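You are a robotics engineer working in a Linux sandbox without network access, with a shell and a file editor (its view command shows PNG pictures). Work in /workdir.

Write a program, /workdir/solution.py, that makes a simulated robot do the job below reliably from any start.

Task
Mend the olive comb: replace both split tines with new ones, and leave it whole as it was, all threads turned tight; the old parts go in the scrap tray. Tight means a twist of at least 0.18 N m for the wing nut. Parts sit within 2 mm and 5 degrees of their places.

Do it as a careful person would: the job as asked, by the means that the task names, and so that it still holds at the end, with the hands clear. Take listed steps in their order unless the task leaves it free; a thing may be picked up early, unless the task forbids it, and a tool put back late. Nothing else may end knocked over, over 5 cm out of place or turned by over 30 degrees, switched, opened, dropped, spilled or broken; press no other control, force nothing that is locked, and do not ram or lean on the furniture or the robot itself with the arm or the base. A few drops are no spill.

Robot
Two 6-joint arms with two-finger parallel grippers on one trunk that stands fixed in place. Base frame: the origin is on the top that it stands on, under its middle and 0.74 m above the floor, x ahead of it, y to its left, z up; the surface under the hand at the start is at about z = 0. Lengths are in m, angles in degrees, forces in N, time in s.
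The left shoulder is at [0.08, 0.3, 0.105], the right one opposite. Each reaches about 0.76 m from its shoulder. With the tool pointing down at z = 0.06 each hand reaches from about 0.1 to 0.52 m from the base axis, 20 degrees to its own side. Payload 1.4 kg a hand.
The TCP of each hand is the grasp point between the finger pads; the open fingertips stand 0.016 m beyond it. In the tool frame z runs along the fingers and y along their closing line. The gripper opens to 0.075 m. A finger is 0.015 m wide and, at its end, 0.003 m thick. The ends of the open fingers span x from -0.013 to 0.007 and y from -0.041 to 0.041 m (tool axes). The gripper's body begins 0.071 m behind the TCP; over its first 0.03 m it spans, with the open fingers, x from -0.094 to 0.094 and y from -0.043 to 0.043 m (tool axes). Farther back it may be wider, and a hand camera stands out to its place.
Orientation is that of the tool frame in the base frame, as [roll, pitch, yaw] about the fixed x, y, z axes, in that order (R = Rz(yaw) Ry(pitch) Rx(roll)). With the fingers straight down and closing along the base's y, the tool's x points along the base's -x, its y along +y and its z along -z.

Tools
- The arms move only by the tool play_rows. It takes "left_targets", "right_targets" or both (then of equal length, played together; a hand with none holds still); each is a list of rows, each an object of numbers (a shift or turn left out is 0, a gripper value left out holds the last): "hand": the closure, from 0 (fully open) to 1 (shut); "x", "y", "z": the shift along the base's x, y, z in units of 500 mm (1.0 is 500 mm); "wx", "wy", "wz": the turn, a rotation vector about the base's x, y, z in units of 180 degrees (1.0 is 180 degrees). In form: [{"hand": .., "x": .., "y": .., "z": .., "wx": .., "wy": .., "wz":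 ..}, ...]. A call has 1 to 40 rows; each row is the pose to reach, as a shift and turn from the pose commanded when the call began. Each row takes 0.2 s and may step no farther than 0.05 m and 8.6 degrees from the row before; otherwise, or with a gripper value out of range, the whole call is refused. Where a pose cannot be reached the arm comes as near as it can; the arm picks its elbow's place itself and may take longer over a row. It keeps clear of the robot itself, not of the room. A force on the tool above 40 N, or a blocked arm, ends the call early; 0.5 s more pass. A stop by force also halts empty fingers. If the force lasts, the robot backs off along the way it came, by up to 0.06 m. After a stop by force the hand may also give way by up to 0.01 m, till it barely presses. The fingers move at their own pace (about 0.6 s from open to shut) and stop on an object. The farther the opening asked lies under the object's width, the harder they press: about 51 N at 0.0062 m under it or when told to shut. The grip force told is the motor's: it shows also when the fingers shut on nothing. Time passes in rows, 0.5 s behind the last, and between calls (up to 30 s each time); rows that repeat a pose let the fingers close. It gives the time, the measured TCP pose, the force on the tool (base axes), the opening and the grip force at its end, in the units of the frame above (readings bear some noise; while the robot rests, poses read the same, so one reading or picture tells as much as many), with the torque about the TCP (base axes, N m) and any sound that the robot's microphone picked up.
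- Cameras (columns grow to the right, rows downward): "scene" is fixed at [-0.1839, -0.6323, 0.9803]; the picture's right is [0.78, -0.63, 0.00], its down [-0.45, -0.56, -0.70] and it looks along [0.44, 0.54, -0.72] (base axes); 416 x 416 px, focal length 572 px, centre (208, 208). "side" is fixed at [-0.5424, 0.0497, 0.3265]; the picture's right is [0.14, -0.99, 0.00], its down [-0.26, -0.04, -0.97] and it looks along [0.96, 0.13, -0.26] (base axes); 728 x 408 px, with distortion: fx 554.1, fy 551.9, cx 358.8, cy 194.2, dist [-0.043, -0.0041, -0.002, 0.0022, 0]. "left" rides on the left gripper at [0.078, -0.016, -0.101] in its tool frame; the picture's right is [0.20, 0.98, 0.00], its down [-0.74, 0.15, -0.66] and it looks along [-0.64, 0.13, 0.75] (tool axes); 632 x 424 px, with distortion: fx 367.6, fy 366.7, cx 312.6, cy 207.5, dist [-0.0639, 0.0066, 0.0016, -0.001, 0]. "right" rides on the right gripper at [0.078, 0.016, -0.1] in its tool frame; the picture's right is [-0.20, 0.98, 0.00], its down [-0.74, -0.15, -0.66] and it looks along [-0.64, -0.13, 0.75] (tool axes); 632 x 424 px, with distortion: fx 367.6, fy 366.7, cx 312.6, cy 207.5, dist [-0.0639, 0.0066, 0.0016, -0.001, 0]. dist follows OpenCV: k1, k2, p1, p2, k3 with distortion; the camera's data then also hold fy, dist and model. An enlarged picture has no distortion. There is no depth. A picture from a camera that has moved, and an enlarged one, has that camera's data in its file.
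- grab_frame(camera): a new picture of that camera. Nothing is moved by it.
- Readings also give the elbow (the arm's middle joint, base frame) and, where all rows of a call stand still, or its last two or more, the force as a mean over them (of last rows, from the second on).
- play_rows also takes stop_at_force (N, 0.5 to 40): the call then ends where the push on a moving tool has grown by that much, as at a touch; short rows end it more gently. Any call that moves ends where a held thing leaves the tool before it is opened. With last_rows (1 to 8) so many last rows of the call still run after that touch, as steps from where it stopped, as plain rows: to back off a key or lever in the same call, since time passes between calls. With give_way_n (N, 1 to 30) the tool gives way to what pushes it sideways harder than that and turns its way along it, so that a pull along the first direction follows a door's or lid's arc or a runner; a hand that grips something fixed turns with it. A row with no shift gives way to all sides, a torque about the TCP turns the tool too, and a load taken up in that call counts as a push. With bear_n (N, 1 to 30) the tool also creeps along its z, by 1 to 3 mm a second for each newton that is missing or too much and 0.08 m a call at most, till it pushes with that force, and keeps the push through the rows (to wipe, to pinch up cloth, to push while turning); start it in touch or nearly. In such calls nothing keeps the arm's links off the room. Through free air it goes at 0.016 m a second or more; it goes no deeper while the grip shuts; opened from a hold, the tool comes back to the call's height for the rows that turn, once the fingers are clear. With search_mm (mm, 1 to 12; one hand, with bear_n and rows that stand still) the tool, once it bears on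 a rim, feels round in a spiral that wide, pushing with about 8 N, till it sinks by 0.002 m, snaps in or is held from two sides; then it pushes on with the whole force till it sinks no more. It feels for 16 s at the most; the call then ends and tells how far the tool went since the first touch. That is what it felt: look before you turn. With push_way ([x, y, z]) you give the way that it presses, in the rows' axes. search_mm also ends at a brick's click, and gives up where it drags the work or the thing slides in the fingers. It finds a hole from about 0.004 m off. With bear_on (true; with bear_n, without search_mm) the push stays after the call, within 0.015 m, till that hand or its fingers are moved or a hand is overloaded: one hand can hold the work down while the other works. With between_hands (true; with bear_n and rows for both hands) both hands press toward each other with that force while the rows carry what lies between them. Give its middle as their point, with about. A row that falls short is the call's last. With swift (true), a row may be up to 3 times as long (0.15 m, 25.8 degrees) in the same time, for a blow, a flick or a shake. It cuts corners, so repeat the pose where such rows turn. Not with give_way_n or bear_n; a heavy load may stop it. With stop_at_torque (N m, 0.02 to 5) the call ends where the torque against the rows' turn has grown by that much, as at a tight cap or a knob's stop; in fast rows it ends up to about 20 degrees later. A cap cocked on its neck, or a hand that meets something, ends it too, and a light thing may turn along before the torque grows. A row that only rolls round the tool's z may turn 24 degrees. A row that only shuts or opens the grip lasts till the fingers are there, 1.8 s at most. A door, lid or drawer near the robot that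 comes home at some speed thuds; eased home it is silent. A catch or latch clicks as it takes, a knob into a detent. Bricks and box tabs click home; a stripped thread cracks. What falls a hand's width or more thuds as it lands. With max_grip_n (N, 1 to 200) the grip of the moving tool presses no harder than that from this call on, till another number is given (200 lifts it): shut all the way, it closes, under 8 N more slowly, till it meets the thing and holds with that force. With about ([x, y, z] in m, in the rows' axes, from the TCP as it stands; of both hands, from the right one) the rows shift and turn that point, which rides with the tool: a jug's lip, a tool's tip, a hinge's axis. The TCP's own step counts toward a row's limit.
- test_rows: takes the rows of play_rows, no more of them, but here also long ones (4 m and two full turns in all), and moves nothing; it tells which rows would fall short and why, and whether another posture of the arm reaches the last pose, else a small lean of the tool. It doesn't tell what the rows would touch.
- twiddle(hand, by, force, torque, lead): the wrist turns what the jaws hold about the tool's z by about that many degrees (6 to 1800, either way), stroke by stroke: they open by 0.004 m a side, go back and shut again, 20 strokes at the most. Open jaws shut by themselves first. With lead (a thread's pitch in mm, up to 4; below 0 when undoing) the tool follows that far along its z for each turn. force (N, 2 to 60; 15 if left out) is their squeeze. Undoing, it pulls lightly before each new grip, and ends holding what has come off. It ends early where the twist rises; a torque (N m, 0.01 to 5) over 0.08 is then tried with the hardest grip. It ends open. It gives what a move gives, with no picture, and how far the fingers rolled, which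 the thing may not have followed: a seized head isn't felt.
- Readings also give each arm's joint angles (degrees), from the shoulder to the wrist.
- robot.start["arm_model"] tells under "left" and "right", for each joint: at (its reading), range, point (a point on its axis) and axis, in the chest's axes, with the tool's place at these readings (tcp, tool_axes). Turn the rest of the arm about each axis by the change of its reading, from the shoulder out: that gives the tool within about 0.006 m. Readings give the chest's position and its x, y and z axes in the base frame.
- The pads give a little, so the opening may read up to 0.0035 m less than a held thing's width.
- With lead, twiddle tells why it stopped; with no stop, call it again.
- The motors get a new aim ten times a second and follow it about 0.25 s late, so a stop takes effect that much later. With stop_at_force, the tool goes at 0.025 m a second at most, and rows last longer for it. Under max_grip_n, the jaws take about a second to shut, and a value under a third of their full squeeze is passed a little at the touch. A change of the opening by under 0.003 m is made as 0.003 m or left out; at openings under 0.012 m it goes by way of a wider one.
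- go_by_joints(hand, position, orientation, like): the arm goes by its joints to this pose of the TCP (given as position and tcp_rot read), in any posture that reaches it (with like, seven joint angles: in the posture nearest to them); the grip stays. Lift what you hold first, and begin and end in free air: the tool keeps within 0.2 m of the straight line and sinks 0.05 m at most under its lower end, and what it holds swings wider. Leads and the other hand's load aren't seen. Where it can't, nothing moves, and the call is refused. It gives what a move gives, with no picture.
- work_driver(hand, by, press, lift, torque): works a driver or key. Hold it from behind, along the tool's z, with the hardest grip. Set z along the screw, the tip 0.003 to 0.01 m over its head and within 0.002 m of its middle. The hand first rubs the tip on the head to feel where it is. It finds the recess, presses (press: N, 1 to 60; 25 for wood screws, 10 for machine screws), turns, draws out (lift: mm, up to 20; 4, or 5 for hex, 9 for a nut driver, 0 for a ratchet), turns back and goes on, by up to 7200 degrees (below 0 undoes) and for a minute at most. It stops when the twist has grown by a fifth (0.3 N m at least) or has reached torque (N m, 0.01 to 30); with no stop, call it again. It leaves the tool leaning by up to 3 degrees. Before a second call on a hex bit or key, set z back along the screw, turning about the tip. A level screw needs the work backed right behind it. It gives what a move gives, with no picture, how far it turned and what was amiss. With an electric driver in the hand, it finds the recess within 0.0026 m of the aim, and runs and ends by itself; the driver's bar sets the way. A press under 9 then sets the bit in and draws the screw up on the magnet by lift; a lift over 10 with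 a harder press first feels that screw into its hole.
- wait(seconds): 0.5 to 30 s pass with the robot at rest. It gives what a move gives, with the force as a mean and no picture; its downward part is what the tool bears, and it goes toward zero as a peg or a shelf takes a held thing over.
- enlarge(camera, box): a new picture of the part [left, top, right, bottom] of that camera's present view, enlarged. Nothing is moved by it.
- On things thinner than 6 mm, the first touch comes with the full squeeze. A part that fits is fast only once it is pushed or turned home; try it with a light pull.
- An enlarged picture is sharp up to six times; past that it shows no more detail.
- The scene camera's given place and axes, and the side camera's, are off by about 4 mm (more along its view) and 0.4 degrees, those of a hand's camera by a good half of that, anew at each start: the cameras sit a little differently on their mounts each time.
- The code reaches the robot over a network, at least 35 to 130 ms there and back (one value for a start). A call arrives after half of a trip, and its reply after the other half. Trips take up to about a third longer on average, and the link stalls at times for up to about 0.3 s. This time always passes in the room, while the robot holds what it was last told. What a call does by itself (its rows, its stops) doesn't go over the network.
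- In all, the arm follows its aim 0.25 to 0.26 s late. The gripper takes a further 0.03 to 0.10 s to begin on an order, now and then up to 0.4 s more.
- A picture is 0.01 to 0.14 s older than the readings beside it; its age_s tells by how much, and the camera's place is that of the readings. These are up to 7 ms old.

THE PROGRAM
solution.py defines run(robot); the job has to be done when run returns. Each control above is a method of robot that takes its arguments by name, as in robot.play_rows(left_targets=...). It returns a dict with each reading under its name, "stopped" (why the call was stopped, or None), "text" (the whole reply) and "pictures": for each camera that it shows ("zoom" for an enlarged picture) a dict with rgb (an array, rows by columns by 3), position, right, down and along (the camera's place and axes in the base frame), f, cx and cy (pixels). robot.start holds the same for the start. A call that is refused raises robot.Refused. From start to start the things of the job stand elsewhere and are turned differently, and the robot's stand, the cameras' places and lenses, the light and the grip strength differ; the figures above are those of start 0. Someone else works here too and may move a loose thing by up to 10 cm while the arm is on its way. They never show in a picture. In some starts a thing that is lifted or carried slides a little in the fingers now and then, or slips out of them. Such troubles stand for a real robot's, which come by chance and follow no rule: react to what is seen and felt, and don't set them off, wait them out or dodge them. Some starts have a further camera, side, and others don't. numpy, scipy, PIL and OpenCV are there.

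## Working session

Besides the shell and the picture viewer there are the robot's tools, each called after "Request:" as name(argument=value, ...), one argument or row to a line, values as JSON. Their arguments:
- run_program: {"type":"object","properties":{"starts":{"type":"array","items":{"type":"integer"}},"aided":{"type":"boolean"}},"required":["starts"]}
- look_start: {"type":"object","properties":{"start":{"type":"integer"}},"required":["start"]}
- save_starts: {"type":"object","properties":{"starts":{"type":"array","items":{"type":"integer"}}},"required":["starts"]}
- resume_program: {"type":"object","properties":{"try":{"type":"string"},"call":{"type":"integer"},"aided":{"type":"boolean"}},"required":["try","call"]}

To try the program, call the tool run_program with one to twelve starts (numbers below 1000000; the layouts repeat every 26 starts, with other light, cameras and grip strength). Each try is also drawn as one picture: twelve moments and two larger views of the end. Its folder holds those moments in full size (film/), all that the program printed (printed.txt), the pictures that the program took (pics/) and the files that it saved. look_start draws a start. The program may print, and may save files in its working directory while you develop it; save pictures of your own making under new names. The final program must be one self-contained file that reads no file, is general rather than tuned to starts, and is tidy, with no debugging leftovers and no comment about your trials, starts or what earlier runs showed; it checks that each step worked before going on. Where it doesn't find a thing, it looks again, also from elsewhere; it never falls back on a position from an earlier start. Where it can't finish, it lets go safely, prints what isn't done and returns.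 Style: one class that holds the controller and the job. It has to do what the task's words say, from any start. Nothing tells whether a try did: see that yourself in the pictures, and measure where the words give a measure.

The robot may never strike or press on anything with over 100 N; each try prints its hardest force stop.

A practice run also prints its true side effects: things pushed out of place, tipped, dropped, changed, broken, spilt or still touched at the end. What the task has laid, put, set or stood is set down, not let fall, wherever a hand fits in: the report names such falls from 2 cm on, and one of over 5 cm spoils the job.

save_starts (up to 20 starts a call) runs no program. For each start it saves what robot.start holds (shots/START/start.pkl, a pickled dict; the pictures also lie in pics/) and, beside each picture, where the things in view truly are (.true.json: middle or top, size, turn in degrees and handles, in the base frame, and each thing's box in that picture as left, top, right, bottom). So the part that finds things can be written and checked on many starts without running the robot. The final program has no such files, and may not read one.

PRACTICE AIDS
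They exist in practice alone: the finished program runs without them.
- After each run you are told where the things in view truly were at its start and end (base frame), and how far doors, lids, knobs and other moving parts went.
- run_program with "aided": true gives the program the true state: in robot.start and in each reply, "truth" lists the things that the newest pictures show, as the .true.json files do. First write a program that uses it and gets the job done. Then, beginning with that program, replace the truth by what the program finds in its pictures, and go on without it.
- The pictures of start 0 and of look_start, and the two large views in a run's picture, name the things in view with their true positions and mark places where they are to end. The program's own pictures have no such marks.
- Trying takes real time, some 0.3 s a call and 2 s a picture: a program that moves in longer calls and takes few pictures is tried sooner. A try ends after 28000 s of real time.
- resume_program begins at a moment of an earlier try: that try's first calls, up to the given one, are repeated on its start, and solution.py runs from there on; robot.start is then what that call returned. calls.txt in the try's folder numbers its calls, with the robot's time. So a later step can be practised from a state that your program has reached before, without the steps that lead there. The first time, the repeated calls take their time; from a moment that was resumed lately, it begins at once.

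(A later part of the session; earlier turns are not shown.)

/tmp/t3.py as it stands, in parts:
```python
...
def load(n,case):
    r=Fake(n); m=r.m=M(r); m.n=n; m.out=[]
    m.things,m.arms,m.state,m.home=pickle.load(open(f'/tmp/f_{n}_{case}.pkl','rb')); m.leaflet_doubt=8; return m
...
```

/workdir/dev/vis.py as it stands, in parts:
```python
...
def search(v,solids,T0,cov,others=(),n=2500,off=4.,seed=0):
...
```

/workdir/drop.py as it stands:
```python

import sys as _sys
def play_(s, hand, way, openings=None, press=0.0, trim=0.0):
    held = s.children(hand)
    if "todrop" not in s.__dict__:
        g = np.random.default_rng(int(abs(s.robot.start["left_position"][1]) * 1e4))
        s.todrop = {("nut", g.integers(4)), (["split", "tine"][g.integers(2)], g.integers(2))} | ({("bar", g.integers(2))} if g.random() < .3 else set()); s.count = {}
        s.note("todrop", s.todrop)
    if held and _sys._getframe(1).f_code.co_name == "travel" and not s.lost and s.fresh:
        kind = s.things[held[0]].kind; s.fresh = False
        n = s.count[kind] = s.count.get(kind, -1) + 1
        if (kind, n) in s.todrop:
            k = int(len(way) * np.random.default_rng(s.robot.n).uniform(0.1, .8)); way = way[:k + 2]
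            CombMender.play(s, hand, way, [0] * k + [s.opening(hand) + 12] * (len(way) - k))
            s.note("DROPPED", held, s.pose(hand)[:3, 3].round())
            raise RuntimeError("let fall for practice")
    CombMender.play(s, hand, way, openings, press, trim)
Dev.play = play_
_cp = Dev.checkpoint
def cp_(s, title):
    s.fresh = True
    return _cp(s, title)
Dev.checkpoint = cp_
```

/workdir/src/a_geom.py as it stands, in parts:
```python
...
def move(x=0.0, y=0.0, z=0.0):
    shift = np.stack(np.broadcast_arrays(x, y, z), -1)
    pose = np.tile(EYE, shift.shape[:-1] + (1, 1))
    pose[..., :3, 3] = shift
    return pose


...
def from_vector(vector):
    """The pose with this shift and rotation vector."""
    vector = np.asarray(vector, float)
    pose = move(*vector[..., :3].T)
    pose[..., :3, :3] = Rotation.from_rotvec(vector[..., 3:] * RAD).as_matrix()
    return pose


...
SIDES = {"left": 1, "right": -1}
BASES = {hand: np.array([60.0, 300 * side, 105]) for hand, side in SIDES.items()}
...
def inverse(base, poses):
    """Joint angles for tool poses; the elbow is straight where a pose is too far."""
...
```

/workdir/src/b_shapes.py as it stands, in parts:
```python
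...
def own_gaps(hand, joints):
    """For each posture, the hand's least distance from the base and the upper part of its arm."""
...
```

Request:
run_program(
  starts=[111,115,118,120,104,106,107,112],
  aided=true,
)

```text
start 111: the program ran to its end; ended at 298 s after 199 calls; force stops 1, the hardest at 48 N; side effects: none; picture: runs/036_start111/film.png
truly, at the start (base frame, m): olive comb middle [0.236, 0.238, 0.026], turned -120.0 degrees; tine middle [0.295, 0.34, 0.058], turned -120.0 degrees; tine middle [0.225, 0.615, 0.054], turned -90.0 degrees; tine middle [0.271, 0.299, 0.058], turned -120.0 degrees; tine middle [0.259, 0.278, 0.058], turned -120.0 degrees; tine middle [0.225, 0.565, 0.054], turned -90.0 degrees; tine middle [0.235, 0.236, 0.058], turned -120.0 degrees; keeper bar middle [0.265, 0.288, 0.036], turned -120.0 degrees; wing nut middle [0.318, 0.379, 0.053], turned -120.0 degrees; wing nut middle [0.212, 0.197, 0.053], turned -120.0 degrees; split tine middle [0.283, 0.319, 0.058], turned -120.0 degrees; split tine middle [0.247, 0.257, 0.058], turned -120.0 degrees; scrap tray top [0.193, -0.039, 0.004], turned -91.0 degrees; leaflet middle [0.526, 0.344, 0.133], turned -93.0 degrees; scrap tray middle [0.193, -0.039, 0.014], turned -91.0 degrees
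truly, at the end (base frame, m): olive comb middle [0.149, 0.399, 0.026], turned -91.0 degrees; tine middle [0.152, 0.518, 0.058], turned -106.0 degrees; tine middle [0.225, 0.615, 0.054], turned -90.0 degrees; tine middle [0.151, 0.469, 0.058], turned -106.0 degrees; tine middle [0.151, 0.446, 0.058], turned -84.0 degrees; tine middle [0.225, 0.565, 0.054], turned -116.0 degrees; tine middle [0.149, 0.398, 0.058], turned -95.0 degrees; keeper bar middle [0.151, 0.458, 0.036], turned -91.0 degrees; wing nut middle [0.209, 0.35, 0.011], turned -137.0 degrees; wing nut middle [0.148, 0.352, 0.053], turned 76.0 degrees; split tine middle [0.151, 0.493, 0.058], turned -106.0 degrees; split tine middle [0.15, 0.422, 0.058], turned -106.0 degrees; scrap tray top [0.193, -0.039, 0.004], turned -91.0 degrees; leaflet middle [0.526, 0.344, 0.133], turned -93.0 degrees; scrap tray middle [0.193, -0.039, 0.014], turned -91.0 degrees
Trouble: the left arm fell short: None
Trouble: the left arm fell short: None
Trouble: the left arm fell short: None
Trouble: the left arm fell short: None
Trouble: the left arm fell short: None
Trouble: the left arm fell short: None
Trouble: the left arm fell short: None
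Trouble: the left arm fell short: None
Trouble: the left arm fell short: None
Not done: take off the second nut, and all that follows.
Trouble: the left arm fell short: stopped in row 18 (left hand): the force on the tool passed its limit at 48 N (the readings are from after the stop); the commanded pose is now the measured one
Trouble: it found no way there; nothing moved
Trouble: the left arm fell short: None
Trouble: it found no way there; nothing moved
Trouble: the left arm fell short: None
Trouble: it found no way there; nothing moved
Trouble: the left arm fell short: None
Trouble: it found no way there; nothing moved
Trouble: the left arm fell short: None

start 115: the program ran to its end; ended at 1146 s after 812 calls; force stops 0; side effects: none; picture: runs/036_start115/film.png
truly, at the start (base frame, m): olive comb middle [0.242, 0.003, 0.026], turned -74.0 degrees; tine middle [0.209, 0.116, 0.058], turned -74.0 degrees; tine middle [0.275, 0.265, 0.054], turned -90.0 degrees; tine middle [0.222, 0.07, 0.058], turned -74.0 degrees; tine middle [0.229, 0.047, 0.058], turned -74.0 degrees; tine middle [0.275, 0.215, 0.054], turned -90.0 degrees; tine middle [0.243, 0.001, 0.058], turned -74.0 degrees; keeper bar middle [0.226, 0.059, 0.036], turned -74.0 degrees; wing nut middle [0.196, 0.16, 0.053], turned -74.0 degrees; wing nut middle [0.255, -0.042, 0.053], turned -74.0 degrees; split tine middle [0.215, 0.093, 0.058], turned -74.0 degrees; split tine middle [0.236, 0.024, 0.058], turned -74.0 degrees; scrap tray top [0.324, -0.366, 0.004], turned -59.0 degrees; scrap tray middle [0.324, -0.366, 0.014], turned -59.0 degrees; leaflet middle [0.609, -0.01, 0.133], turned -91.0 degrees
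truly, at the end (base frame, m): olive comb middle [0.22, -0.022, 0.026], turned -84.0 degrees; tine middle [0.208, 0.095, 0.058], turned -85.0 degrees; tine middle [0.218, 0.0, 0.058], turned -69.0 degrees; tine middle [0.213, 0.048, 0.058], turned -87.0 degrees; tine middle [0.216, 0.024, 0.058], turned -86.0 degrees; tine middle [0.21, 0.072, 0.058], turned 97.0 degrees; tine middle [0.221, -0.024, 0.058], turned -87.0 degrees; keeper bar middle [0.214, 0.036, 0.036], turned -84.0 degrees; wing nut middle [0.203, 0.14, 0.053], turned -68.0 degrees; wing nut middle [0.225, -0.069, 0.053], turned 9.0 degrees; split tine middle [0.328, -0.366, 0.01], turned -26.0 degrees; split tine middle [0.31, -0.348, 0.01], turned -53.0 degrees; scrap tray top [0.324, -0.366, 0.004], turned -59.0 degrees; scrap tray middle [0.324, -0.366, 0.014], turned -59.0 degrees
Trouble: let fall for practice
Trouble: let fall for practice
The comb is mended.

start 118: the program ran to its end; ended at 501 s after 368 calls; force stops 1, the hardest at 40 N; side effects: none; picture: runs/036_start118/film.png
truly, at the start (base frame, m): olive comb middle [0.448, 0.104, 0.026], turned -9.0 degrees; tine middle [0.332, 0.122, 0.058], turned -9.0 degrees; tine middle [0.235, -0.025, 0.054], turned 0.0 degrees; tine middle [0.379, 0.115, 0.058], turned -9.0 degrees; tine middle [0.403, 0.111, 0.058], turned -9.0 degrees; tine middle [0.285, -0.025, 0.054], turned 0.0 degrees; tine middle [0.45, 0.104, 0.058], turned -9.0 degrees; keeper bar middle [0.391, 0.113, 0.036], turned -9.0 degrees; wing nut middle [0.287, 0.129, 0.053], turned -9.0 degrees; wing nut middle [0.495, 0.097, 0.053], turned -9.0 degrees; split tine middle [0.355, 0.119, 0.058], turned -9.0 degrees; split tine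 middle [0.426, 0.108, 0.058], turned -9.0 degrees; scrap tray top [0.746, -0.133, 0.004], turned 30.0 degrees; leaflet middle [0.569, 0.288, 0.133], turned -5.0 degrees; scrap tray middle [0.746, -0.133, 0.014], turned 30.0 degrees
truly, at the end (base frame, m): olive comb middle [0.443, 0.122, 0.026], turned -9.0 degrees; tine middle [0.327, 0.139, 0.058], turned -9.0 degrees; tine middle [0.235, -0.025, 0.054], turned 0.0 degrees; tine middle [0.374, 0.132, 0.058], turned -8.0 degrees; tine middle [0.398, 0.129, 0.058], turned -8.0 degrees; tine middle [0.285, -0.025, 0.054], turned 0.0 degrees; tine middle [0.445, 0.122, 0.058], turned -9.0 degrees; keeper bar middle [0.386, 0.131, 0.036], turned -9.0 degrees; wing nut middle [0.289, 0.096, 0.008], turned -88.0 degrees; wing nut middle [0.49, 0.115, 0.053], turned -9.0 degrees; split tine middle [0.35, 0.136, 0.058], turned -8.0 degrees; split tine middle [0.422, 0.125, 0.058], turned -9.0 degrees; scrap tray top [0.746, -0.133, 0.004], turned 30.0 degrees; leaflet middle [0.569, 0.288, 0.133], turned -5.0 degrees
Trouble: let fall for practice
Trouble: the left arm fell short: stopped in row 1 (left hand): the force on the tool passed its limit at 40 N (the readings are from after the stop); the commanded pose is now the measured one
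Trouble: no free way for the left arm
Trouble: no free way for the left arm
Trouble: the first nut has fallen where it cannot be gripped
Trouble: the first nut has fallen where it cannot be gripped
Trouble: the fingers do not hold the first nut
Trouble: the right arm fell short: None
Trouble: it found no way there; nothing moved
Not done: take off the first nut, and all that follows.

start 120: the program ran to its end; ended at 492 s after 345 calls; force stops 0; side effects: none; picture: runs/036_start120/film.png
truly, at the start (base frame, m): olive comb middle [0.345, -0.107, 0.026], turned -12.0 degrees; tine middle [0.23, -0.084, 0.058], turned -12.0 degrees; tine middle [0.078, 0.099, 0.054], turned -45.0 degrees; tine middle [0.277, -0.093, 0.058], turned -12.0 degrees; tine middle [0.3, -0.098, 0.058], turned -12.0 degrees; tine middle [0.113, 0.064, 0.054], turned -45.0 degrees; tine middle [0.347, -0.108, 0.058], turned -12.0 degrees; keeper bar middle [0.289, -0.096, 0.036], turned -12.0 degrees; wing nut middle [0.186, -0.075, 0.053], turned -12.0 degrees; wing nut middle [0.391, -0.117, 0.053], turned -12.0 degrees; split tine middle [0.253, -0.089, 0.058], turned -12.0 degrees; split tine middle [0.324, -0.103, 0.058], turned -12.0 degrees; scrap tray top [0.478, -0.424, 0.004], turned -42.0 degrees; scrap tray middle [0.478, -0.424, 0.014], turned -42.0 degrees; leaflet middle [0.554, 0.066, 0.133], turned -45.0 degrees
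truly, at the end (base frame, m): olive comb middle [0.346, -0.102, 0.026], turned -13.0 degrees; tine middle [0.231, -0.075, 0.058], turned -12.0 degrees; tine middle [0.078, 0.099, 0.054], turned -45.0 degrees; tine middle [0.278, -0.086, 0.058], turned -11.0 degrees; tine middle [0.301, -0.091, 0.058], turned -12.0 degrees; tine middle [0.113, 0.064, 0.054], turned -45.0 degrees; tine middle [0.348, -0.102, 0.058], turned -13.0 degrees; keeper bar middle [0.29, -0.089, 0.036], turned -13.0 degrees; wing nut middle [0.185, -0.146, 0.008], turned -48.0 degrees; wing nut middle [0.392, -0.112, 0.053], turned -13.0 degrees; split tine middle [0.254, -0.081, 0.058], turned -12.0 degrees; split tine middle [0.325, -0.097, 0.058], turned -13.0 degrees; scrap tray top [0.478, -0.424, 0.004], turned -42.0 degrees; leaflet middle [0.554, 0.066, 0.133], turned -45.0 degrees
Trouble: let fall for practice
Trouble: the right camera cannot be brought to look
Trouble: the first nut has fallen where it cannot be gripped
Trouble: the first nut is not where it was
Trouble: the first nut has fallen where it cannot be gripped
Trouble: the first nut has fallen where it cannot be gripped
Trouble: the first nut is not where it was
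Trouble: the first nut is not where it was
Trouble: the first nut has fallen where it cannot be gripped
Not done: take off the first nut, and all that follows.

start 104: the program ran to its end; ended at 1848 s after 1420 calls; force stops 0; side effects: none; picture: runs/036_start104/film.png
truly, at the start (base frame, m): olive comb middle [0.341, 0.258, 0.026], turned -140.0 degrees; tine middle [0.431, 0.334, 0.058], turned -140.0 degrees; tine middle [0.594, 0.417, 0.054], turned -135.0 degrees; tine middle [0.394, 0.303, 0.058], turned -140.0 degrees; tine middle [0.376, 0.288, 0.058], turned -140.0 degrees; tine middle [0.559, 0.382, 0.054], turned -135.0 degrees; tine middle [0.339, 0.257, 0.058], turned -140.0 degrees; keeper bar middle [0.385, 0.295, 0.036], turned -140.0 degrees; wing nut middle [0.466, 0.363, 0.053], turned -140.0 degrees; wing nut middle [0.304, 0.228, 0.053], turned -140.0 degrees; split tine middle [0.413, 0.318, 0.058], turned -140.0 degrees; split tine middle [0.358, 0.272, 0.058], turned -140.0 degrees; scrap tray top [0.163, -0.101, 0.004], turned -162.0 degrees; leaflet middle [0.505, 0.054, 0.133], turned -150.0 degrees; scrap tray middle [0.163, -0.101, 0.014], turned -162.0 degrees
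truly, at the end (base frame, m): olive comb middle [0.329, 0.262, 0.026], turned -142.0 degrees; tine middle [0.422, 0.334, 0.058], turned -142.0 degrees; tine middle [0.233, 0.326, 0.006], turned -63.0 degrees; tine middle [0.384, 0.305, 0.058], turned -142.0 degrees; tine middle [0.366, 0.29, 0.058], turned -142.0 degrees; tine middle [0.404, 0.32, 0.058], turned 144.0 degrees; tine middle [0.328, 0.26, 0.058], turned -142.0 degrees; keeper bar middle [0.281, 0.133, 0.006], turned -150.0 degrees; wing nut middle [0.345, 0.348, 0.011], turned -100.0 degrees; wing nut middle [0.445, 0.231, 0.011], turned -162.0 degrees; split tine middle [0.153, -0.092, 0.01], turned 95.0 degrees; split tine middle [0.173, -0.123, 0.01], turned 109.0 degrees; scrap tray top [0.163, -0.101, 0.004], turned -162.0 degrees; scrap tray middle [0.163, -0.101, 0.014], turned -162.0 degrees; leaflet middle [0.505, 0.054, 0.133], turned -150.0 degrees
Trouble: let fall for practice
Trouble: let fall for practice
Trouble: the second spare cannot be laid the right way up
Trouble: the second spare cannot be laid the right way up
Trouble: the second spare cannot be laid the right way up
Trouble: the second spare cannot be laid the right way up
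Trouble: the second spare cannot be laid the right way up
Trouble: the second spare cannot be laid the right way up
Trouble: the second spare cannot be laid the right way up
Trouble: the second spare cannot be laid the right way up
Not done: fit the second spare, and all that follows.

start 106: the program ran to its end; ended at 1497 s after 1173 calls; force stops 0; side effects: none; picture: runs/036_start106/film.png
truly, at the start (base frame, m): olive comb middle [0.416, -0.003, 0.026], turned -94.0 degrees; tine middle [0.425, 0.115, 0.058], turned -94.0 degrees; tine middle [0.275, 0.165, 0.054], turned -90.0 degrees; tine middle [0.421, 0.067, 0.058], turned -94.0 degrees; tine middle [0.419, 0.043, 0.058], turned -94.0 degrees; tine middle [0.275, 0.115, 0.054], turned -90.0 degrees; tine middle [0.416, -0.005, 0.058], turned -94.0 degrees; keeper bar middle [0.42, 0.055, 0.036], turned -94.0 degrees; wing nut middle [0.428, 0.159, 0.053], turned -94.0 degrees; wing nut middle [0.412, -0.05, 0.053], turned -94.0 degrees; split tine middle [0.423, 0.091, 0.058], turned -94.0 degrees; split tine middle [0.417, 0.019, 0.058], turned -94.0 degrees; scrap tray top [0.193, -0.506, 0.004], turned -97.0 degrees; leaflet middle [0.598, -0.147, 0.133], turned -96.0 degrees; scrap tray middle [0.193, -0.506, 0.014], turned -97.0 degrees
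truly, at the end (base frame, m): olive comb middle [0.396, -0.035, 0.026], turned -103.0 degrees; tine middle [0.422, 0.08, 0.058], turned -113.0 degrees; tine middle [0.416, 0.057, 0.058], turned -88.0 degrees; tine middle [0.411, 0.034, 0.058], turned -110.0 degrees; tine middle [0.406, 0.01, 0.058], turned -101.0 degrees; tine middle [0.401, -0.013, 0.058], turned -58.0 degrees; tine middle [0.396, -0.037, 0.058], turned -104.0 degrees; keeper bar middle [0.409, 0.022, 0.036], turned -103.0 degrees; wing nut middle [0.432, 0.124, 0.053], turned 91.0 degrees; wing nut middle [0.385, -0.08, 0.052], turned 176.0 degrees; split tine middle [0.19, -0.508, 0.01], turned -101.0 degrees; split tine middle [0.189, -0.537, 0.01], turned -110.0 degrees; scrap tray top [0.193, -0.506, 0.004], turned -97.0 degrees; scrap tray middle [0.193, -0.506, 0.014], turned -97.0 degrees; leaflet middle [0.598, -0.147, 0.133], turned -96.0 degrees
Trouble: let fall for practice
Trouble: let fall for practice
Trouble: let fall for practice
Trouble: cannot find the second nut
Trouble: cannot find the second nut
The comb is mended.

start 107: the program ran to its end; ended at 817 s after 680 calls; force stops 0; side effects: comb split was dropped, not set down; picture: runs/036_start107/film.png
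truly, at the start (base frame, m): olive comb middle [0.321, 0.122, 0.026], turned -159.0 degrees; tine middle [0.43, 0.165, 0.058], turned -159.0 degrees; tine middle [0.523, 0.346, 0.054], turned -135.0 degrees; tine middle [0.386, 0.147, 0.058], turned -159.0 degrees; tine middle [0.363, 0.138, 0.058], turned -159.0 degrees; tine middle [0.488, 0.311, 0.054], turned -135.0 degrees; tine middle [0.319, 0.121, 0.058], turned -159.0 degrees; keeper bar middle [0.375, 0.143, 0.036], turned -159.0 degrees; wing nut middle [0.472, 0.181, 0.053], turned -159.0 degrees; wing nut middle [0.277, 0.104, 0.053], turned -159.0 degrees; split tine middle [0.408, 0.156, 0.058], turned -159.0 degrees; split tine middle [0.341, 0.13, 0.058], turned -159.0 degrees; scrap tray top [0.142, -0.107, 0.004], turned -134.0 degrees; scrap tray middle [0.142, -0.107, 0.014], turned -134.0 degrees; leaflet middle [0.545, -0.081, 0.133], turned -130.0 degrees
truly, at the end (base frame, m): olive comb middle [0.32, 0.126, 0.026], turned -159.0 degrees; tine middle [0.43, 0.168, 0.058], turned -160.0 degrees; tine middle [0.523, 0.346, 0.054], turned -135.0 degrees; tine middle [0.385, 0.151, 0.058], turned -160.0 degrees; tine middle [0.362, 0.142, 0.058], turned -160.0 degrees; tine middle [0.488, 0.311, 0.054], turned -135.0 degrees; tine middle [0.317, 0.125, 0.058], turned -160.0 degrees; keeper bar middle [0.205, 0.222, 0.006], turned -138.0 degrees; wing nut middle [0.328, 0.227, 0.011], turned -171.0 degrees; wing nut middle [0.39, 0.037, 0.011], turned 170.0 degrees; split tine middle [0.407, 0.159, 0.058], turned -160.0 degrees; split tine middle [0.357, 0.042, 0.006], turned -40.0 degrees; scrap tray top [0.142, -0.107, 0.004], turned -134.0 degrees; scrap tray middle [0.142, -0.107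, 0.014], turned -134.0 degrees; leaflet middle [0.545, -0.081, 0.133], turned -130.0 degrees
Trouble: let fall for practice
Trouble: the left arm fell short: stopped in row 6 (left hand): the held thing left the tool; the commanded pose is now the measured one
Trouble: let fall for practice
Trouble: cannot find the tine 5
Trouble: cannot find the tine 5
Trouble: cannot find the tine 5
Trouble: cannot find the tine 5
Trouble: cannot find the tine 5
Trouble: cannot find the tine 5
Trouble: cannot find the tine 5
Trouble: the tine 5 has fallen where it cannot be gripped
Not done: scrap split tine 5, and all that follows.

start 112: the program ran to its end; ended at 981 s after 718 calls; force stops 0; side effects: none; picture: runs/036_start112/film.png
truly, at the start (base frame, m): olive comb middle [0.363, 0.114, 0.026], turned -154.0 degrees; tine middle [0.469, 0.165, 0.058], turned -154.0 degrees; tine middle [0.594, 0.417, 0.054], turned -135.0 degrees; tine middle [0.426, 0.144, 0.058], turned -154.0 degrees; tine middle [0.404, 0.134, 0.058], turned -154.0 degrees; tine middle [0.559, 0.382, 0.054], turned -135.0 degrees; tine middle [0.361, 0.113, 0.058], turned -154.0 degrees; keeper bar middle [0.415, 0.139, 0.036], turned -154.0 degrees; wing nut middle [0.51, 0.185, 0.053], turned -154.0 degrees; wing nut middle [0.32, 0.094, 0.053], turned -154.0 degrees; split tine middle [0.447, 0.155, 0.058], turned -154.0 degrees; split tine middle [0.382, 0.124, 0.058], turned -154.0 degrees; scrap tray top [0.195, -0.143, 0.004], turned -129.0 degrees; scrap tray middle [0.195, -0.143, 0.014], turned -129.0 degrees; leaflet middle [0.609, 0.044, 0.133], turned -141.0 degrees
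truly, at the end (base frame, m): olive comb middle [0.345, 0.131, 0.026], turned -158.0 degrees; tine middle [0.454, 0.175, 0.058], turned -159.0 degrees; tine middle [0.432, 0.166, 0.058], turned -85.0 degrees; tine middle [0.409, 0.157, 0.058], turned -161.0 degrees; tine middle [0.387, 0.148, 0.058], turned -159.0 degrees; tine middle [0.365, 0.139, 0.058], turned 144.0 degrees; tine middle [0.343, 0.13, 0.058], turned -157.0 degrees; keeper bar middle [0.399, 0.152, 0.036], turned -158.0 degrees; wing nut middle [0.496, 0.191, 0.053], turned -30.0 degrees; wing nut middle [0.301, 0.113, 0.052], turned 103.0 degrees; split tine middle [0.193, -0.112, 0.01], turned -36.0 degrees; split tine middle [0.189, -0.176, 0.01], turned -60.0 degrees; scrap tray top [0.195, -0.141, 0.004], turned -129.0 degrees; scrap tray middle [0.195, -0.141, 0.014], turned -129.0 degrees
Trouble: let fall for practice
Trouble: the first spare is not where it was
Trouble: let fall for practice
The comb is mended.
```

```bash
cd /workdir; grep -v " match " runs/036_start111/log.txt | grep -v "height\|fingers q\|spot" | cut -c1-260 | sed -n 1,75p
```

```text
0 0 ===== find the parts cpu 0
7 0 todrop {('split', np.int64(0)), ('nut', np.int64(3))}
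13 9 offsets 1 [ 0.   -0.15 -0.08 -0.8  -0.06  1.34 -0.78] cost 0.4 0.5
16 13 offsets 2 [ 0.   -0.14 -0.05 -3.5  -0.34 -2.73 -0.94] cost 2.9 1.4
19 15 offsets 3 [ 0.   -0.21  0.27 -4.29 -0.51 -3.45 -1.06] cost 5.1 1.7
22 17 offsets 4 [-0.   -0.18  0.43 -4.31 -0.48 -3.26 -1.18] cost 5.7 1.7
24 20 offsets 5 [-0.   -0.13  0.45 -4.28 -0.49 -3.16 -1.26] cost 6.0 1.7
26 22 orange [('tine 1', 25, 0.97), ('tine 2', 26, 0.0), ('tine 3', 29, 0.97), ('tine 4', 38, 0.91), ('tine 5', 46, 0.0), ('tine 6', 54, 0.88)]
26 22 ===== set the comb within reach cpu 7
26 22 slide comb by [ 27. -10.  10.]
34 62 ===== take off the first nut cpu 39
34 62 strokes first nut left 0 -138.0 least 2.3
38 66 closed on first nut 15.5
42 74 closed on first nut 15.5
46 83 closed on first nut 15.8
50 92 closed on first nut 15.9
54 101 closed on first nut 15.9
58 110 closed on first nut 15.9
62 119 closed on first nut 15.9
66 128 closed on first nut 15.9
70 137 closed on first nut 15.9
74 146 closed on first nut 15.9
78 155 closed on first nut 15.9
82 164 closed on first nut 15.9
85 168 pull first nut 49.2 -> 47.3
90 176 closed on first nut 15.9
93 181 pull first nut 49.9 -> 58.0
94 182 put first nut lean 0 cost 0.7
98 186 closed on first nut 15.9
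102 192 ===== take off the second nut cpu 43
102 192 strokes second nut left 18 150.0 least 1.3
108 199 closed on second nut 15.6
109 201 TEXT None time_s: 201.1 | left_position: [0.2446, 0.1955, 0.0564] | left_tcp_rot: [179.6, 13.0, 137.7] | left_ft_force: [2.3, -1.3, 20.0] | left_ft_torque: [-0.1, -0.08, 0.02] | left_gripper_width: 0.0149 | left_grasp_forc
109 201 TROUBLE RuntimeError: the left arm fell short: None ['insist', 'lay_aside', 'undo', 'turn', 'follow', 'play_', 'play', 'command', 'send']
112 205 strokes second nut left 18 150.0 least 3.8
120 213 closed on second nut 15.6
121 214 TEXT None time_s: 214.4 | left_position: [0.2448, 0.1959, 0.0566] | left_tcp_rot: [179.6, 12.9, 137.2] | left_ft_force: [3.2, -0.6, 19.7] | left_ft_torque: [-0.21, -0.21, -0.09] | left_gripper_width: 0.0149 | left_grasp_fo
121 214 TROUBLE RuntimeError: the left arm fell short: None ['insist', 'lay_aside', 'undo', 'turn', 'follow', 'play_', 'play', 'command', 'send']
124 218 strokes second nut left 18 150.0 least 3.4
128 222 closed on second nut 15.6
129 224 TEXT None time_s: 223.7 | left_position: [0.2446, 0.1942, 0.0573] | left_tcp_rot: [179.4, 13.2, 137.1] | left_ft_force: [1.8, 2.4, 21.5] | left_ft_torque: [-0.28, -0.13, -0.06] | left_gripper_width: 0.015 | left_grasp_forc
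129 224 TROUBLE RuntimeError: the left arm fell short: None ['insist', 'lay_aside', 'undo', 'turn', 'follow', 'play_', 'play', 'command', 'send']
133 229 strokes second nut left 18 150.0 least 3.7
137 233 closed on second nut 15.5
138 234 TEXT None time_s: 234.3 | left_position: [0.2439, 0.1953, 0.057] | left_tcp_rot: [179.4, 12.6, 137.7] | left_ft_force: [1.4, 1.4, 23.0] | left_ft_torque: [-0.23, -0.19, -0.04] | left_gripper_width: 0.0149 | left_grasp_forc
138 234 TROUBLE RuntimeError: the left arm fell short: None ['insist', 'lay_aside', 'undo', 'turn', 'follow', 'play_', 'play', 'command', 'send']
141 238 strokes second nut left 18 150.0 least 3.6
145 242 closed on second nut 15.6
146 243 TEXT None time_s: 243.4 | left_position: [0.2453, 0.1948, 0.057] | left_tcp_rot: [179.4, 13.4, 137.7] | left_ft_force: [1.2, -1.1, 20.1] | left_ft_torque: [-0.19, -0.11, -0.1] | left_gripper_width: 0.015 | left_grasp_force
146 243 TROUBLE RuntimeError: the left arm fell short: None ['insist', 'lay_aside', 'undo', 'turn', 'follow', 'play_', 'play', 'command', 'send']
149 247 strokes second nut left 18 150.0 least 3.5
153 251 closed on second nut 15.6
154 252 TEXT None time_s: 252.3 | left_position: [0.2448, 0.195, 0.0567] | left_tcp_rot: [179.8, 13.5, 136.2] | left_ft_force: [1.9, -1.6, 20.4] | left_ft_torque: [-0.07, -0.16, -0.05] | left_gripper_width: 0.015 | left_grasp_forc
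154 252 TROUBLE RuntimeError: the left arm fell short: None ['insist', 'lay_aside', 'undo', 'turn', 'follow', 'play_', 'play', 'command', 'send']
157 256 strokes second nut left 18 150.0 least 3.8
163 261 closed on second nut 15.5
164 263 TEXT None time_s: 262.7 | left_position: [0.2437, 0.1952, 0.0558] | left_tcp_rot: [179.7, 12.9, 137.9] | left_ft_force: [2.2, 0.1, 20.8] | left_ft_torque: [-0.17, -0.17, -0.05] | left_gripper_width: 0.0149 | left_grasp_for
164 263 TROUBLE RuntimeError: the left arm fell short: None ['insist', 'lay_aside', 'undo', 'turn', 'follow', 'play_', 'play', 'command', 'send']
167 266 strokes second nut left 18 150.0 least 3.5
173 272 closed on second nut 15.6
174 273 TEXT None time_s: 272.9 | left_position: [0.2439, 0.1951, 0.0566] | left_tcp_rot: [179.7, 13.4, 131.7] | left_ft_force: [1.9, 0.3, 22.8] | left_ft_torque: [-0.22, -0.14, -0.05] | left_gripper_width: 0.0149 | left_grasp_for
174 273 TROUBLE RuntimeError: the left arm fell short: None ['insist', 'lay_aside', 'undo', 'turn', 'follow', 'play_', 'play', 'command', 'send']
177 277 strokes second nut left 18 150.0 least 3.3
183 282 closed on second nut 15.6
184 283 TEXT None time_s: 283.3 | left_position: [0.2449, 0.1935, 0.0569] | left_tcp_rot: [179.1, 13.1, 137.6] | left_ft_force: [2.0, 0.8, 19.0] | left_ft_torque: [-0.23, -0.07, -0.07] | left_gripper_width: 0.015 | left_grasp_forc
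184 283 TROUBLE RuntimeError: the left arm fell short: None ['insist', 'lay_aside', 'undo', 'turn', 'follow', 'play_', 'play', 'command', 'send']
186 289 TEXT stopped in row 18 (left hand): the force on the tool passed its limit at 48 N (the readings are from after the stop); the commanded pose is now the measured one time_s: 288.7 | left_position: [0.1375, 0.3774, 0.1577] | left_tcp_rot: [-169.9, -5.1,
186 289 TROUBLE RuntimeError: the left arm fell short: stopped in row 18 (left hand): the force on the tool passed its limit at 48 N (the readings are from after the stop); the commanded pose is now the measured one ['insist', 'finish', 'park', 'travel', 'play
187 289 TROUBLE Refused: it found no way there; nothing moved ['insist', 'recover', 'grip', 'send', 'restore_aim', 'call', 'call', '_answer']
189 290 TEXT None time_s: 290.5 | left_position: [0.1364, 0.384, 0.1555] | left_tcp_rot: [-171.1, -3.6, -111.0] | left_ft_force: [1.4, -0.7, -0.2] | left_ft_torque: [-0.04, 0.03, 0.01] | left_gripper_width: 0.014 | left_grasp_forc
189 290 TROUBLE RuntimeError: the left arm fell short: None ['insist', 'finish', 'park', 'travel', 'play_', 'play', 'command', 'send']
190 290 TROUBLE Refused: it found no way there; nothing moved ['insist', 'recover', 'grip', 'send', 'restore_aim', 'call', 'call', '_answer']
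192 292 TEXT None time_s: 292.4 | left_position: [0.1362, 0.3841, 0.1555] | left_tcp_rot: [-171.1, -3.6, -111.2] | left_ft_force: [1.2, -0.2, -0.3] | left_ft_torque: [0.0, -0.07, 0.04] | left_gripper_width: 0.024 | left_grasp_forc
192 292 TROUBLE RuntimeError: the left arm fell short: None ['insist', 'finish', 'park', 'travel', 'play_', 'play', 'command', 'send']
193 292 TROUBLE Refused: it found no way there; nothing moved ['insist', 'recover', 'grip', 'send', 'restore_aim', 'call', 'call', '_answer']
```

View /workdir/runs/036_start111/film.png

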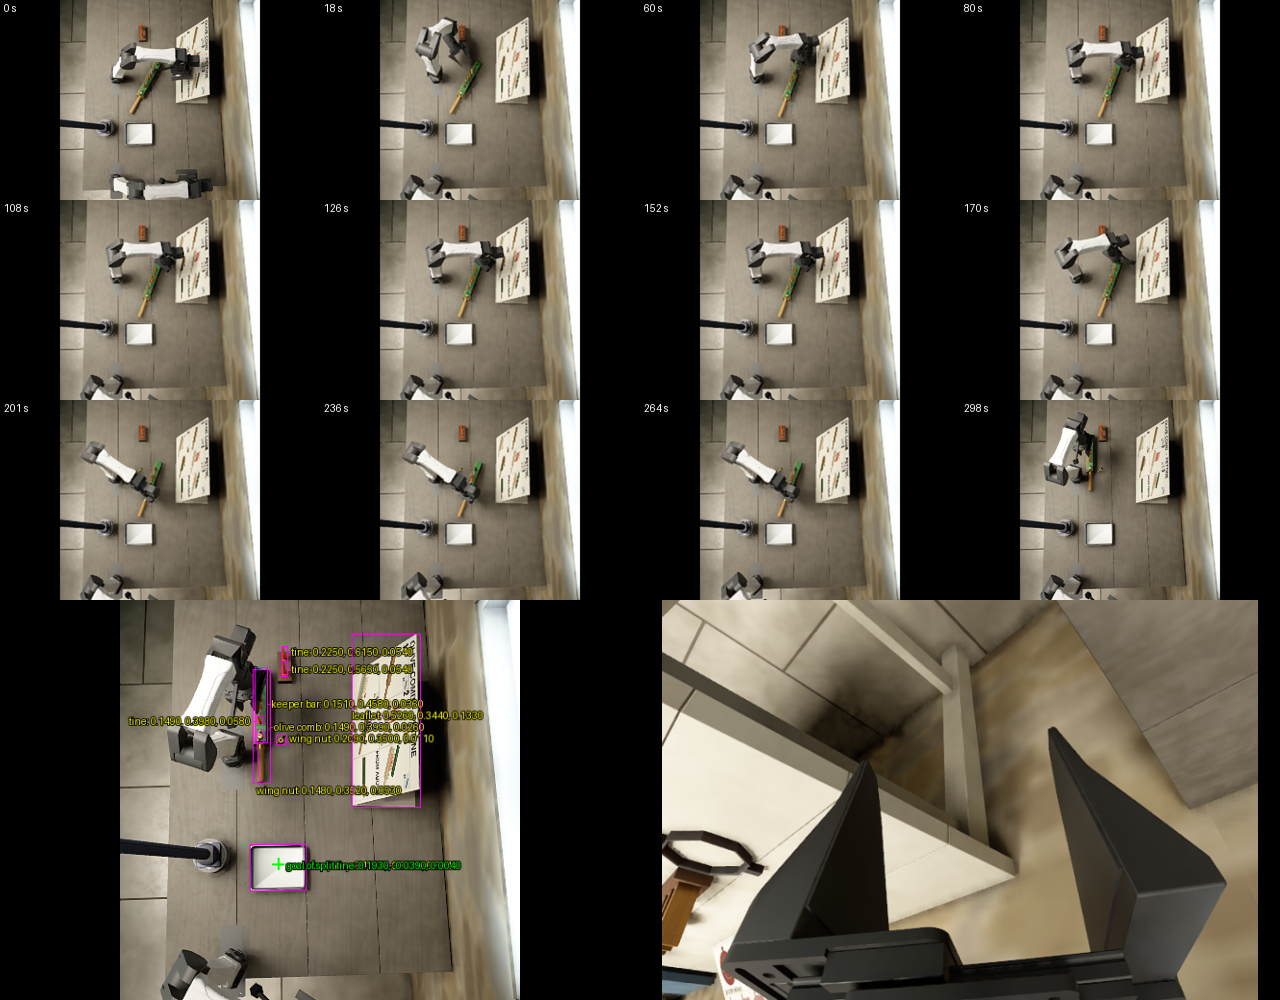

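```bash
cd /workdir && cat oor.py; grep -n "def own_gaps" -A22 src/b_shapes.py; grep -n "def joint_room" -B3 -A40 src/a_geom.py; python3 - <<'EOF'
import pickle
L=pickle.load(open('/workdir/runs/036_start111/calls.pkl','rb'))
for n,k,a,r in L:
    if n in(109,174,189): print(n,len(a['left_targets']),[l for l in r['text'].split('\n') if not l.startswith(('right','chest','left_ft','left_gr'))])
EOF
```

```text
import pickle,sys,glob,numpy as np
for d in sorted(glob.glob(f'/workdir/runs/{sys.argv[1]}*')):
  for n,k,a,r in pickle.load(open(d+'/calls.pkl','rb')):
    t=r.get('text','')
    if 'out of reach' in t:
        h='left' if 'left_targets' in a else 'right'; print(d[-7:],n,h,len(a.get(h+'_targets',[])),np.round(r[h+'_joint angles']),t[t.index('out of reach')+46:].split('\n')[0][:150])
188:def own_gaps(hand, joints):
189-    """For each posture, the hand's least distance from the base and the upper part of its arm."""
190-    frames, least = link_frames(BASES[hand], joints), np.full(len(joints), float(FAR))
191-    body = hand_spheres(hand, 20)
192-    body = body[body[:, 3] > 2]
193-    for frame, boxes in zip(frames, OWN_BOXES):
194-        lower_gaps(least, numbered(apply(inv(frame) @ frames[-1], body[:, :3]), body[:, 3]), boxes)
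195-    return least
196-
197-
198-def numbered(points, radii):
199-    """Sets of spheres as rows of middle, radius and the number of the set."""
200-    count, each = points.shape[:2]
201-    return np.c_[points.reshape(-1, 3), np.tile(radii, count), np.repeat(np.arange(count), each)]
202-
203-
207-    return move(z=height) @ spin("y", tilt) @ DOWNWARD @ inv(NIP)
208-
209-
210:def joint_room(joints):
211-    """Degrees left to the nearest joint limit or to a stretched elbow."""
212-    room = np.minimum(joints - LOWEST, HIGHEST - joints).min(-1)
213-    return np.minimum(room, joints[..., 2] - 28)
214-
215-
216-def cramp(joints):
217-    """Degrees by which the arm is folded up beyond the postures in which it is read well."""
218-    beyond = [-12 - joints[..., 1], joints[..., 2] - 130, np.abs(joints[..., 4]) - 40]
219-    return np.clip(beyond, 0, None).sum(0)
220-
221-
222-def joint_distance(a, b):
223-    """Rough length of the hand's way between two postures."""
224-    return norm((a - b) * [6, 6, 5, 3.5, 3, 1.5], axis=-1)
225-
226-
227-def joint_line(a, b, step):
228-    steps = max(joint_distance(a, b), 3 * np.abs(b - a)[3:].sum(), 3 * abs((b - a)[1:4].sum()))
229-    return a + eased(steps / step)[:, None] * (b - a)
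230-
231-
232-def beads(start, end, radius, count):
233-    return np.c_[np.linspace(start, end, count), np.full(count, radius)]
234-
235-
236-# Spheres (x, y, z, radius) that cover each link, in its own frame.
237-LINK_SPHERES = [
238-    beads((0, 0, -70), (20, 0, 0), 48, 3),
239-    beads((0, 0, 45), (0, 0, 220), 37, 6),
240-    np.vstack([[(0, 0, 0, 50), (20, 0, 55, 50)], beads((70, 0, 60), (205, 0, 60), 36, 5)]),
241-    np.array([(0, 0, 0, 45), (45, 0, 35, 38)]),
242-    np.array([(0, 0, 60, 45), (0, 0, 0, 38)]),
243-    beads((26, 0, 0), (60, 0, 0), 37, 2),
244-]
245-# Sections of a finger in the tool frame: z, back x, front x, inner and outer distance from the pad.
246-FINGER_SECTIONS = np.array([
247-    (-45.7, -53.2, 6.9, 2.8, 21.6), (-13.3, -30.3, 7.0, 0.9, 8.0), (-3.3, -21.1, 6.6, 0.25, 6.2),
248-    (13.7, -5.6, 6.6, 0.0, 3.2), (15.3, -3.4, 6.7, 0.0, 2.6)])
249-
250-
109 29 ['time_s: 201.1', 'left_position: [0.2446, 0.1955, 0.0564]', 'left_tcp_rot: [179.6, 13.0, 137.7]', 'left_joint angles: [30.2, -14.0, 0.0, 131.7, 49.5, 87.7, -11.8]', 'left_elbow: [0.0221, 0.3219, 0.361]', "left hand out of reach, approached as far as the arm can: row 8 (row 8: the arm would meet the robot's body; short by 0.001 m and 15.0 degrees)", "left joints allow a turn about the tool's z of: [110.0, 0.0]"]
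174 25 ['time_s: 272.9', 'left_position: [0.2439, 0.1951, 0.0566]', 'left_tcp_rot: [179.7, 13.4, 131.7]', 'left_joint angles: [30.3, -14.5, 0.0, 132.0, 49.6, 86.2, -17.6]', 'left_elbow: [0.0199, 0.3231, 0.3609]', "left hand out of reach, approached as far as the arm can: row 3 (row 3: the arm would meet the robot's body; short by 0.001 m and 5.0 degrees)", "left joints allow a turn about the tool's z of: [110.0, 0.0]"]
189 4 ['time_s: 290.5', 'left_position: [0.1364, 0.384, 0.1555]', 'left_tcp_rot: [-171.1, -3.6, -111.0]', 'left_joint angles: [-63.5, -23.3, 0.0, 117.2, 88.8, 80.8, 5.6]', 'left_elbow: [0.0221, 0.2251, 0.3479]', 'left hand out of reach, approached as far as the arm can: row 1 (row 1: joint 4 at its end (1 is at the shoulder); short by 0.031 m and 6.0 degrees)', "left joints allow a turn about the tool's z of: [0.0, 0.0]", 'stops so far: 1, the hardest at 48 N']
```

```bash
cd /workdir && grep -n "OWN_BOXES" -B2 -A8 src/b_shapes.py | head -40; sed -n 250,268p src/a_geom.py; cat > cmds.py <<'EOF'
from nu import *
import re
def commands(d):
    """(call, hand, poses of rows, reply)"""
    aim={}
    for n,k,a,r in pickle.load(open(d+'/calls.pkl','rb')):
        if k=='go_by_joints':
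            T=move(*np.array(a['position'])*1000); T[:3,:3]=Rotation.from_euler('xyz',a['orientation'],True).as_matrix(); aim[a['hand']]=T
        if k=='play_rows':
            h='left' if 'left_targets' in a else 'right'
            if h not in aim: continue
            C=aim[h]; P=[]
            for w in a[h+'_targets']:
                T=from_vector([0,0,0,w['wx']*180,w['wy']*180,w['wz']*180])@C; T[:3,3]=C[:3,3]+500*np.array([w['x'],w['y'],w['z']]); P.append(T)
            aim[h]=P[-1]; yield n,h,np.array(P),r
if __name__=='__main__':
  good=[];bad=[]
  for d in sorted(glob.glob('/workdir/runs/0[23]*')):
    try: L=list(commands(d))
    except Exception as e: continue
    for n,h,P,r in L:
        q=inverse(BASES[h],P); m=re.search(r"row (\d+): the arm would meet",r['text'])
        if m:
            i=int(m[1])-1; print(d[-12:],n,h,i,q[i].round(1),own_gaps(h,q[[max(i-1,0),i]]).round(1)); bad.append((h,q[i])); good+=[(h,x) for x in q[:i]]
        elif 'out of reach' not in r['text'] and not r['stopped']: good+=[(h,x) for x in q if x[2]>115]
  pickle.dump((good,bad),open('own.pkl','wb'))
  for h in SIDES:
    q=np.array([x for k,x in good if k==h]); g=own_gaps(h,q); o=np.argsort(g)[:60:6]; print(h,len(q)); print(np.c_[q[o],g[o]].round(1))
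EOF
python3 cmds.py
```

```text
158-                     (60, 300, 0, 40, 104, 4, 0), (60, -300, 0, 40, 104, 4, 0)], float)
159-LOAD_SPACE = np.array([(0, 0, 55, 125, 20, 55, 0)])  # holds all that the comb or the block carries
160:OWN_BOXES = [np.array([(8, 0, -50, 8, 0, 50, 46)]), np.array([(0, 0, 132, 0, 0, 132, 36)])]
161-
162-
163-def near_boxes(spheres, boxes):
164-    """Which spheres come within FAR of the space that the boxes span."""
165-    extent = boxes[:, 3:6] + boxes[:, 6:]
166-    low, high = (boxes[:, :3] - extent).min(0), (boxes[:, :3] + extent).max(0)
167-    near = np.ones(len(spheres), bool)
168-    for axis in range(3):
--
191-    body = hand_spheres(hand, 20)
192-    body = body[body[:, 3] > 2]
193:    for frame, boxes in zip(frames, OWN_BOXES):
194-        lower_gaps(least, numbered(apply(inv(frame) @ frames[-1], body[:, :3]), body[:, 3]), boxes)
195-    return least
196-
197-
198-def numbered(points, radii):
199-    """Sets of spheres as rows of middle, radius and the number of the set."""
200-    count, each = points.shape[:2]
201-    return np.c_[points.reshape(-1, 3), np.tile(radii, count), np.repeat(np.arange(count), each)]

@lru_cache
def hand_spheres(hand, opening):
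    """Points on the fingers and spheres on their slides, the palm and the camera."""
    finger = []
    for z in np.linspace(-45.7, 15.3, 15):
        back, front, inner, outer = (np.interp(z, FINGER_SECTIONS[:, 0], FINGER_SECTIONS[:, k])
                                     for k in range(1, 5))
        finger += [(x, outer, z, 0) for x in np.linspace(back, front, int(front - back) // 8 + 2)]
        finger += [(x, y, z, 0) for x in (back, front) for y in (inner, (inner + outer) / 2)]
    finger += [(x, y, -58 if x < -62 else -53, 6) for x in range(-88, 3, 10) for y in (8, 20)]
    finger = np.array(finger) + [0, opening / 2, 0, 0]
    palm = np.stack(grid(np.linspace(-82, -4, 6), np.linspace(-33, 33, 5), [-79], [12]), -1)
    side = -SIDES[hand]
    camera = np.vstack([beads((0, 8 * side, -122), (66, 16 * side, -122), 9, 6),
                        [(87, 18 * side, -111, 26)]])
    return np.vstack([finger, finger * [1, -1, 1, 1], palm, camera])


/028_start33 462 left 1 [-28.6 -18.1 139.9  54.4   0.9   0.2] [ -7.9 -16.7]
/028_start33 475 left 0 [-28.6 -18.  139.8  54.5   1.8  -2.2] [-14.2 -14.2]
/028_start33 489 left 0 [-28.6 -18.1 139.7  54.4   1.4  -0.9] [-15.1 -15.1]
/028_start33 498 left 0 [-28.6 -17.8 139.2  54.3   1.5  -1.2] [-12.6 -12.6]
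/028_start33 508 left 0 [-28.5 -17.8 139.7  54.3   1.2  -0.1] [-15.6 -15.6]
/028_start33 517 left 0 [-28.5 -17.9 139.8  54.3   1.1   0.1] [-16. -16.]
/034_start71 61 right 4 [138.1  -5.7 149.8  74.2 -64.4 -35.9] [30. 30.]
/034_start96 52 left 8 [ 45.6 -18.2 139.5  47.6  -2.6   4.7] [-4.6 -9.5]
035_start101 56 right 6 [79.6 32.3 89.8 55.4 -8.7 31.3] [30. 30.]
035_start101 70 right 3 [80.  32.2 89.8 55.2 -8.6 30.4] [30. 30.]
035_start103 134 left 7 [-15.1 -12.  137.2  53.4  -0.3   6.7] [ 0.5 -7.6]
035_start103 146 left 3 [-15.8 -11.8 137.1  53.4   1.    2.6] [-3.4 -5.9]
/035_start71 623 right 0 [ 84.7  44.7  69.5  66.6   8.  -53.6] [30. 30.]
/035_start71 625 right 0 [ 84.4  45.4  68.5  66.    7.2 -45.9] [30. 30.]
/035_start71 627 right 0 [ 84.1  45.9  67.6  65.7   6.3 -38.2] [30. 30.]
/035_start71 630 right 0 [ 83.3  46.8  66.1  65.1   4.2 -23.1] [30. 30.]
/035_start71 632 right 0 [ 82.9  47.1  65.6  64.8   3.1 -15.5] [30. 30.]
/035_start71 634 right 0 [82.4 47.3 65.3 64.6  1.8 -8. ] [30. 30.]
/035_start71 636 right 0 [81.9 47.4 65.1 64.5  0.6 -0.5] [30. 30.]
036_start111 109 left 7 [-31.  -10.9 136.2  54.    2.5  -3.6] [-3.7  1.7]
036_start111 121 left 3 [-31.2 -11.3 136.5  54.1   1.8  -0.8] [-3.5 -1.6]
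036_start111 129 left 3 [-31.  -11.2 136.4  54.    1.7  -0.7] [-3.3 -1.6]
036_start111 138 left 3 [-31.1 -11.3 136.5  54.    1.8  -1.1] [-3.9 -1.6]
036_start111 146 left 3 [-31.1 -11.2 136.5  54.    1.8  -1. ] [-3.8 -1.6]
036_start111 154 left 3 [-31.  -11.1 136.5  53.9   1.9  -1.3] [-3.7 -1.1]
036_start111 164 left 3 [-31.1 -11.3 136.6  54.    1.7  -0.6] [-3.7 -2.2]
036_start111 174 left 2 [-30.7 -11.1 136.6  54.2  -2.   12.3] [ 0.6 -4.9]
036_start111 184 left 3 [-31.  -11.5 136.6  54.1  -0.3   6.1] [ 0.5 -5.3]
036_start118 365 right 1 [ 24.6 -12.4  81.5  70.5  45.3  99.4] [30. 30.]
left 25772
[[-29.  -17.9 139.8  54.6   3.3  -7.9  -7.9]
 [ 46.4 -17.8 139.1  48.2  -6.9  19.6  -4.6]
 [-30.2 -11.  136.4  54.1  -2.3  12.9  -3.7]
 [-27.7 -20.4 136.5  51.8  -2.6  10.6  -3. ]
 [-28.1 -20.7 136.2  52.1  -0.3   5.1  -2. ]
 [-37.8 -11.5 136.5  52.4  -3.1   2.5  -1.2]
 [-36.4 -12.  136.2  52.7  -3.8   3.8  -0.7]
 [-23.3 -55.6 150.1  45.5  37.5 -31.3   0.4]
 [-28.2 -20.5 135.4  53.   -0.8   5.5   0.5]
 [  9.   -7.6 137.7  48.7  -1.   -1.1   0.8]]
right 3748
[[ 38.6 -16.2 131.9  57.5  13.8  -7.8  10.5]
 [ 36.2 -17.7 131.5  57.3  13.7  -2.8  15.8]
 [ 45.9 -14.7 128.5  61.4  11.5 -20.3  18.6]
 [ 36.4 -18.  129.7  59.7  14.7  -1.2  20.4]
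 [ 19.9 -10.  138.1  48.9  -1.8  17.   22. ]
 [ 67.7  -8.1 133.6  47.3  -3.8   4.8  23.4]
 [ 59.7 -11.6 130.9  49.6   3.9  -7.9  25.3]
 [ 36.4 -18.5 125.1  64.8  14.7  -1.2  27.1]
 [ 59.1 -11.4 130.8  50.5   7.5 -20.3  28.7]
 [ 43.6  -0.8 121.3  66.6  -7.   -5.4  29.8]]
```

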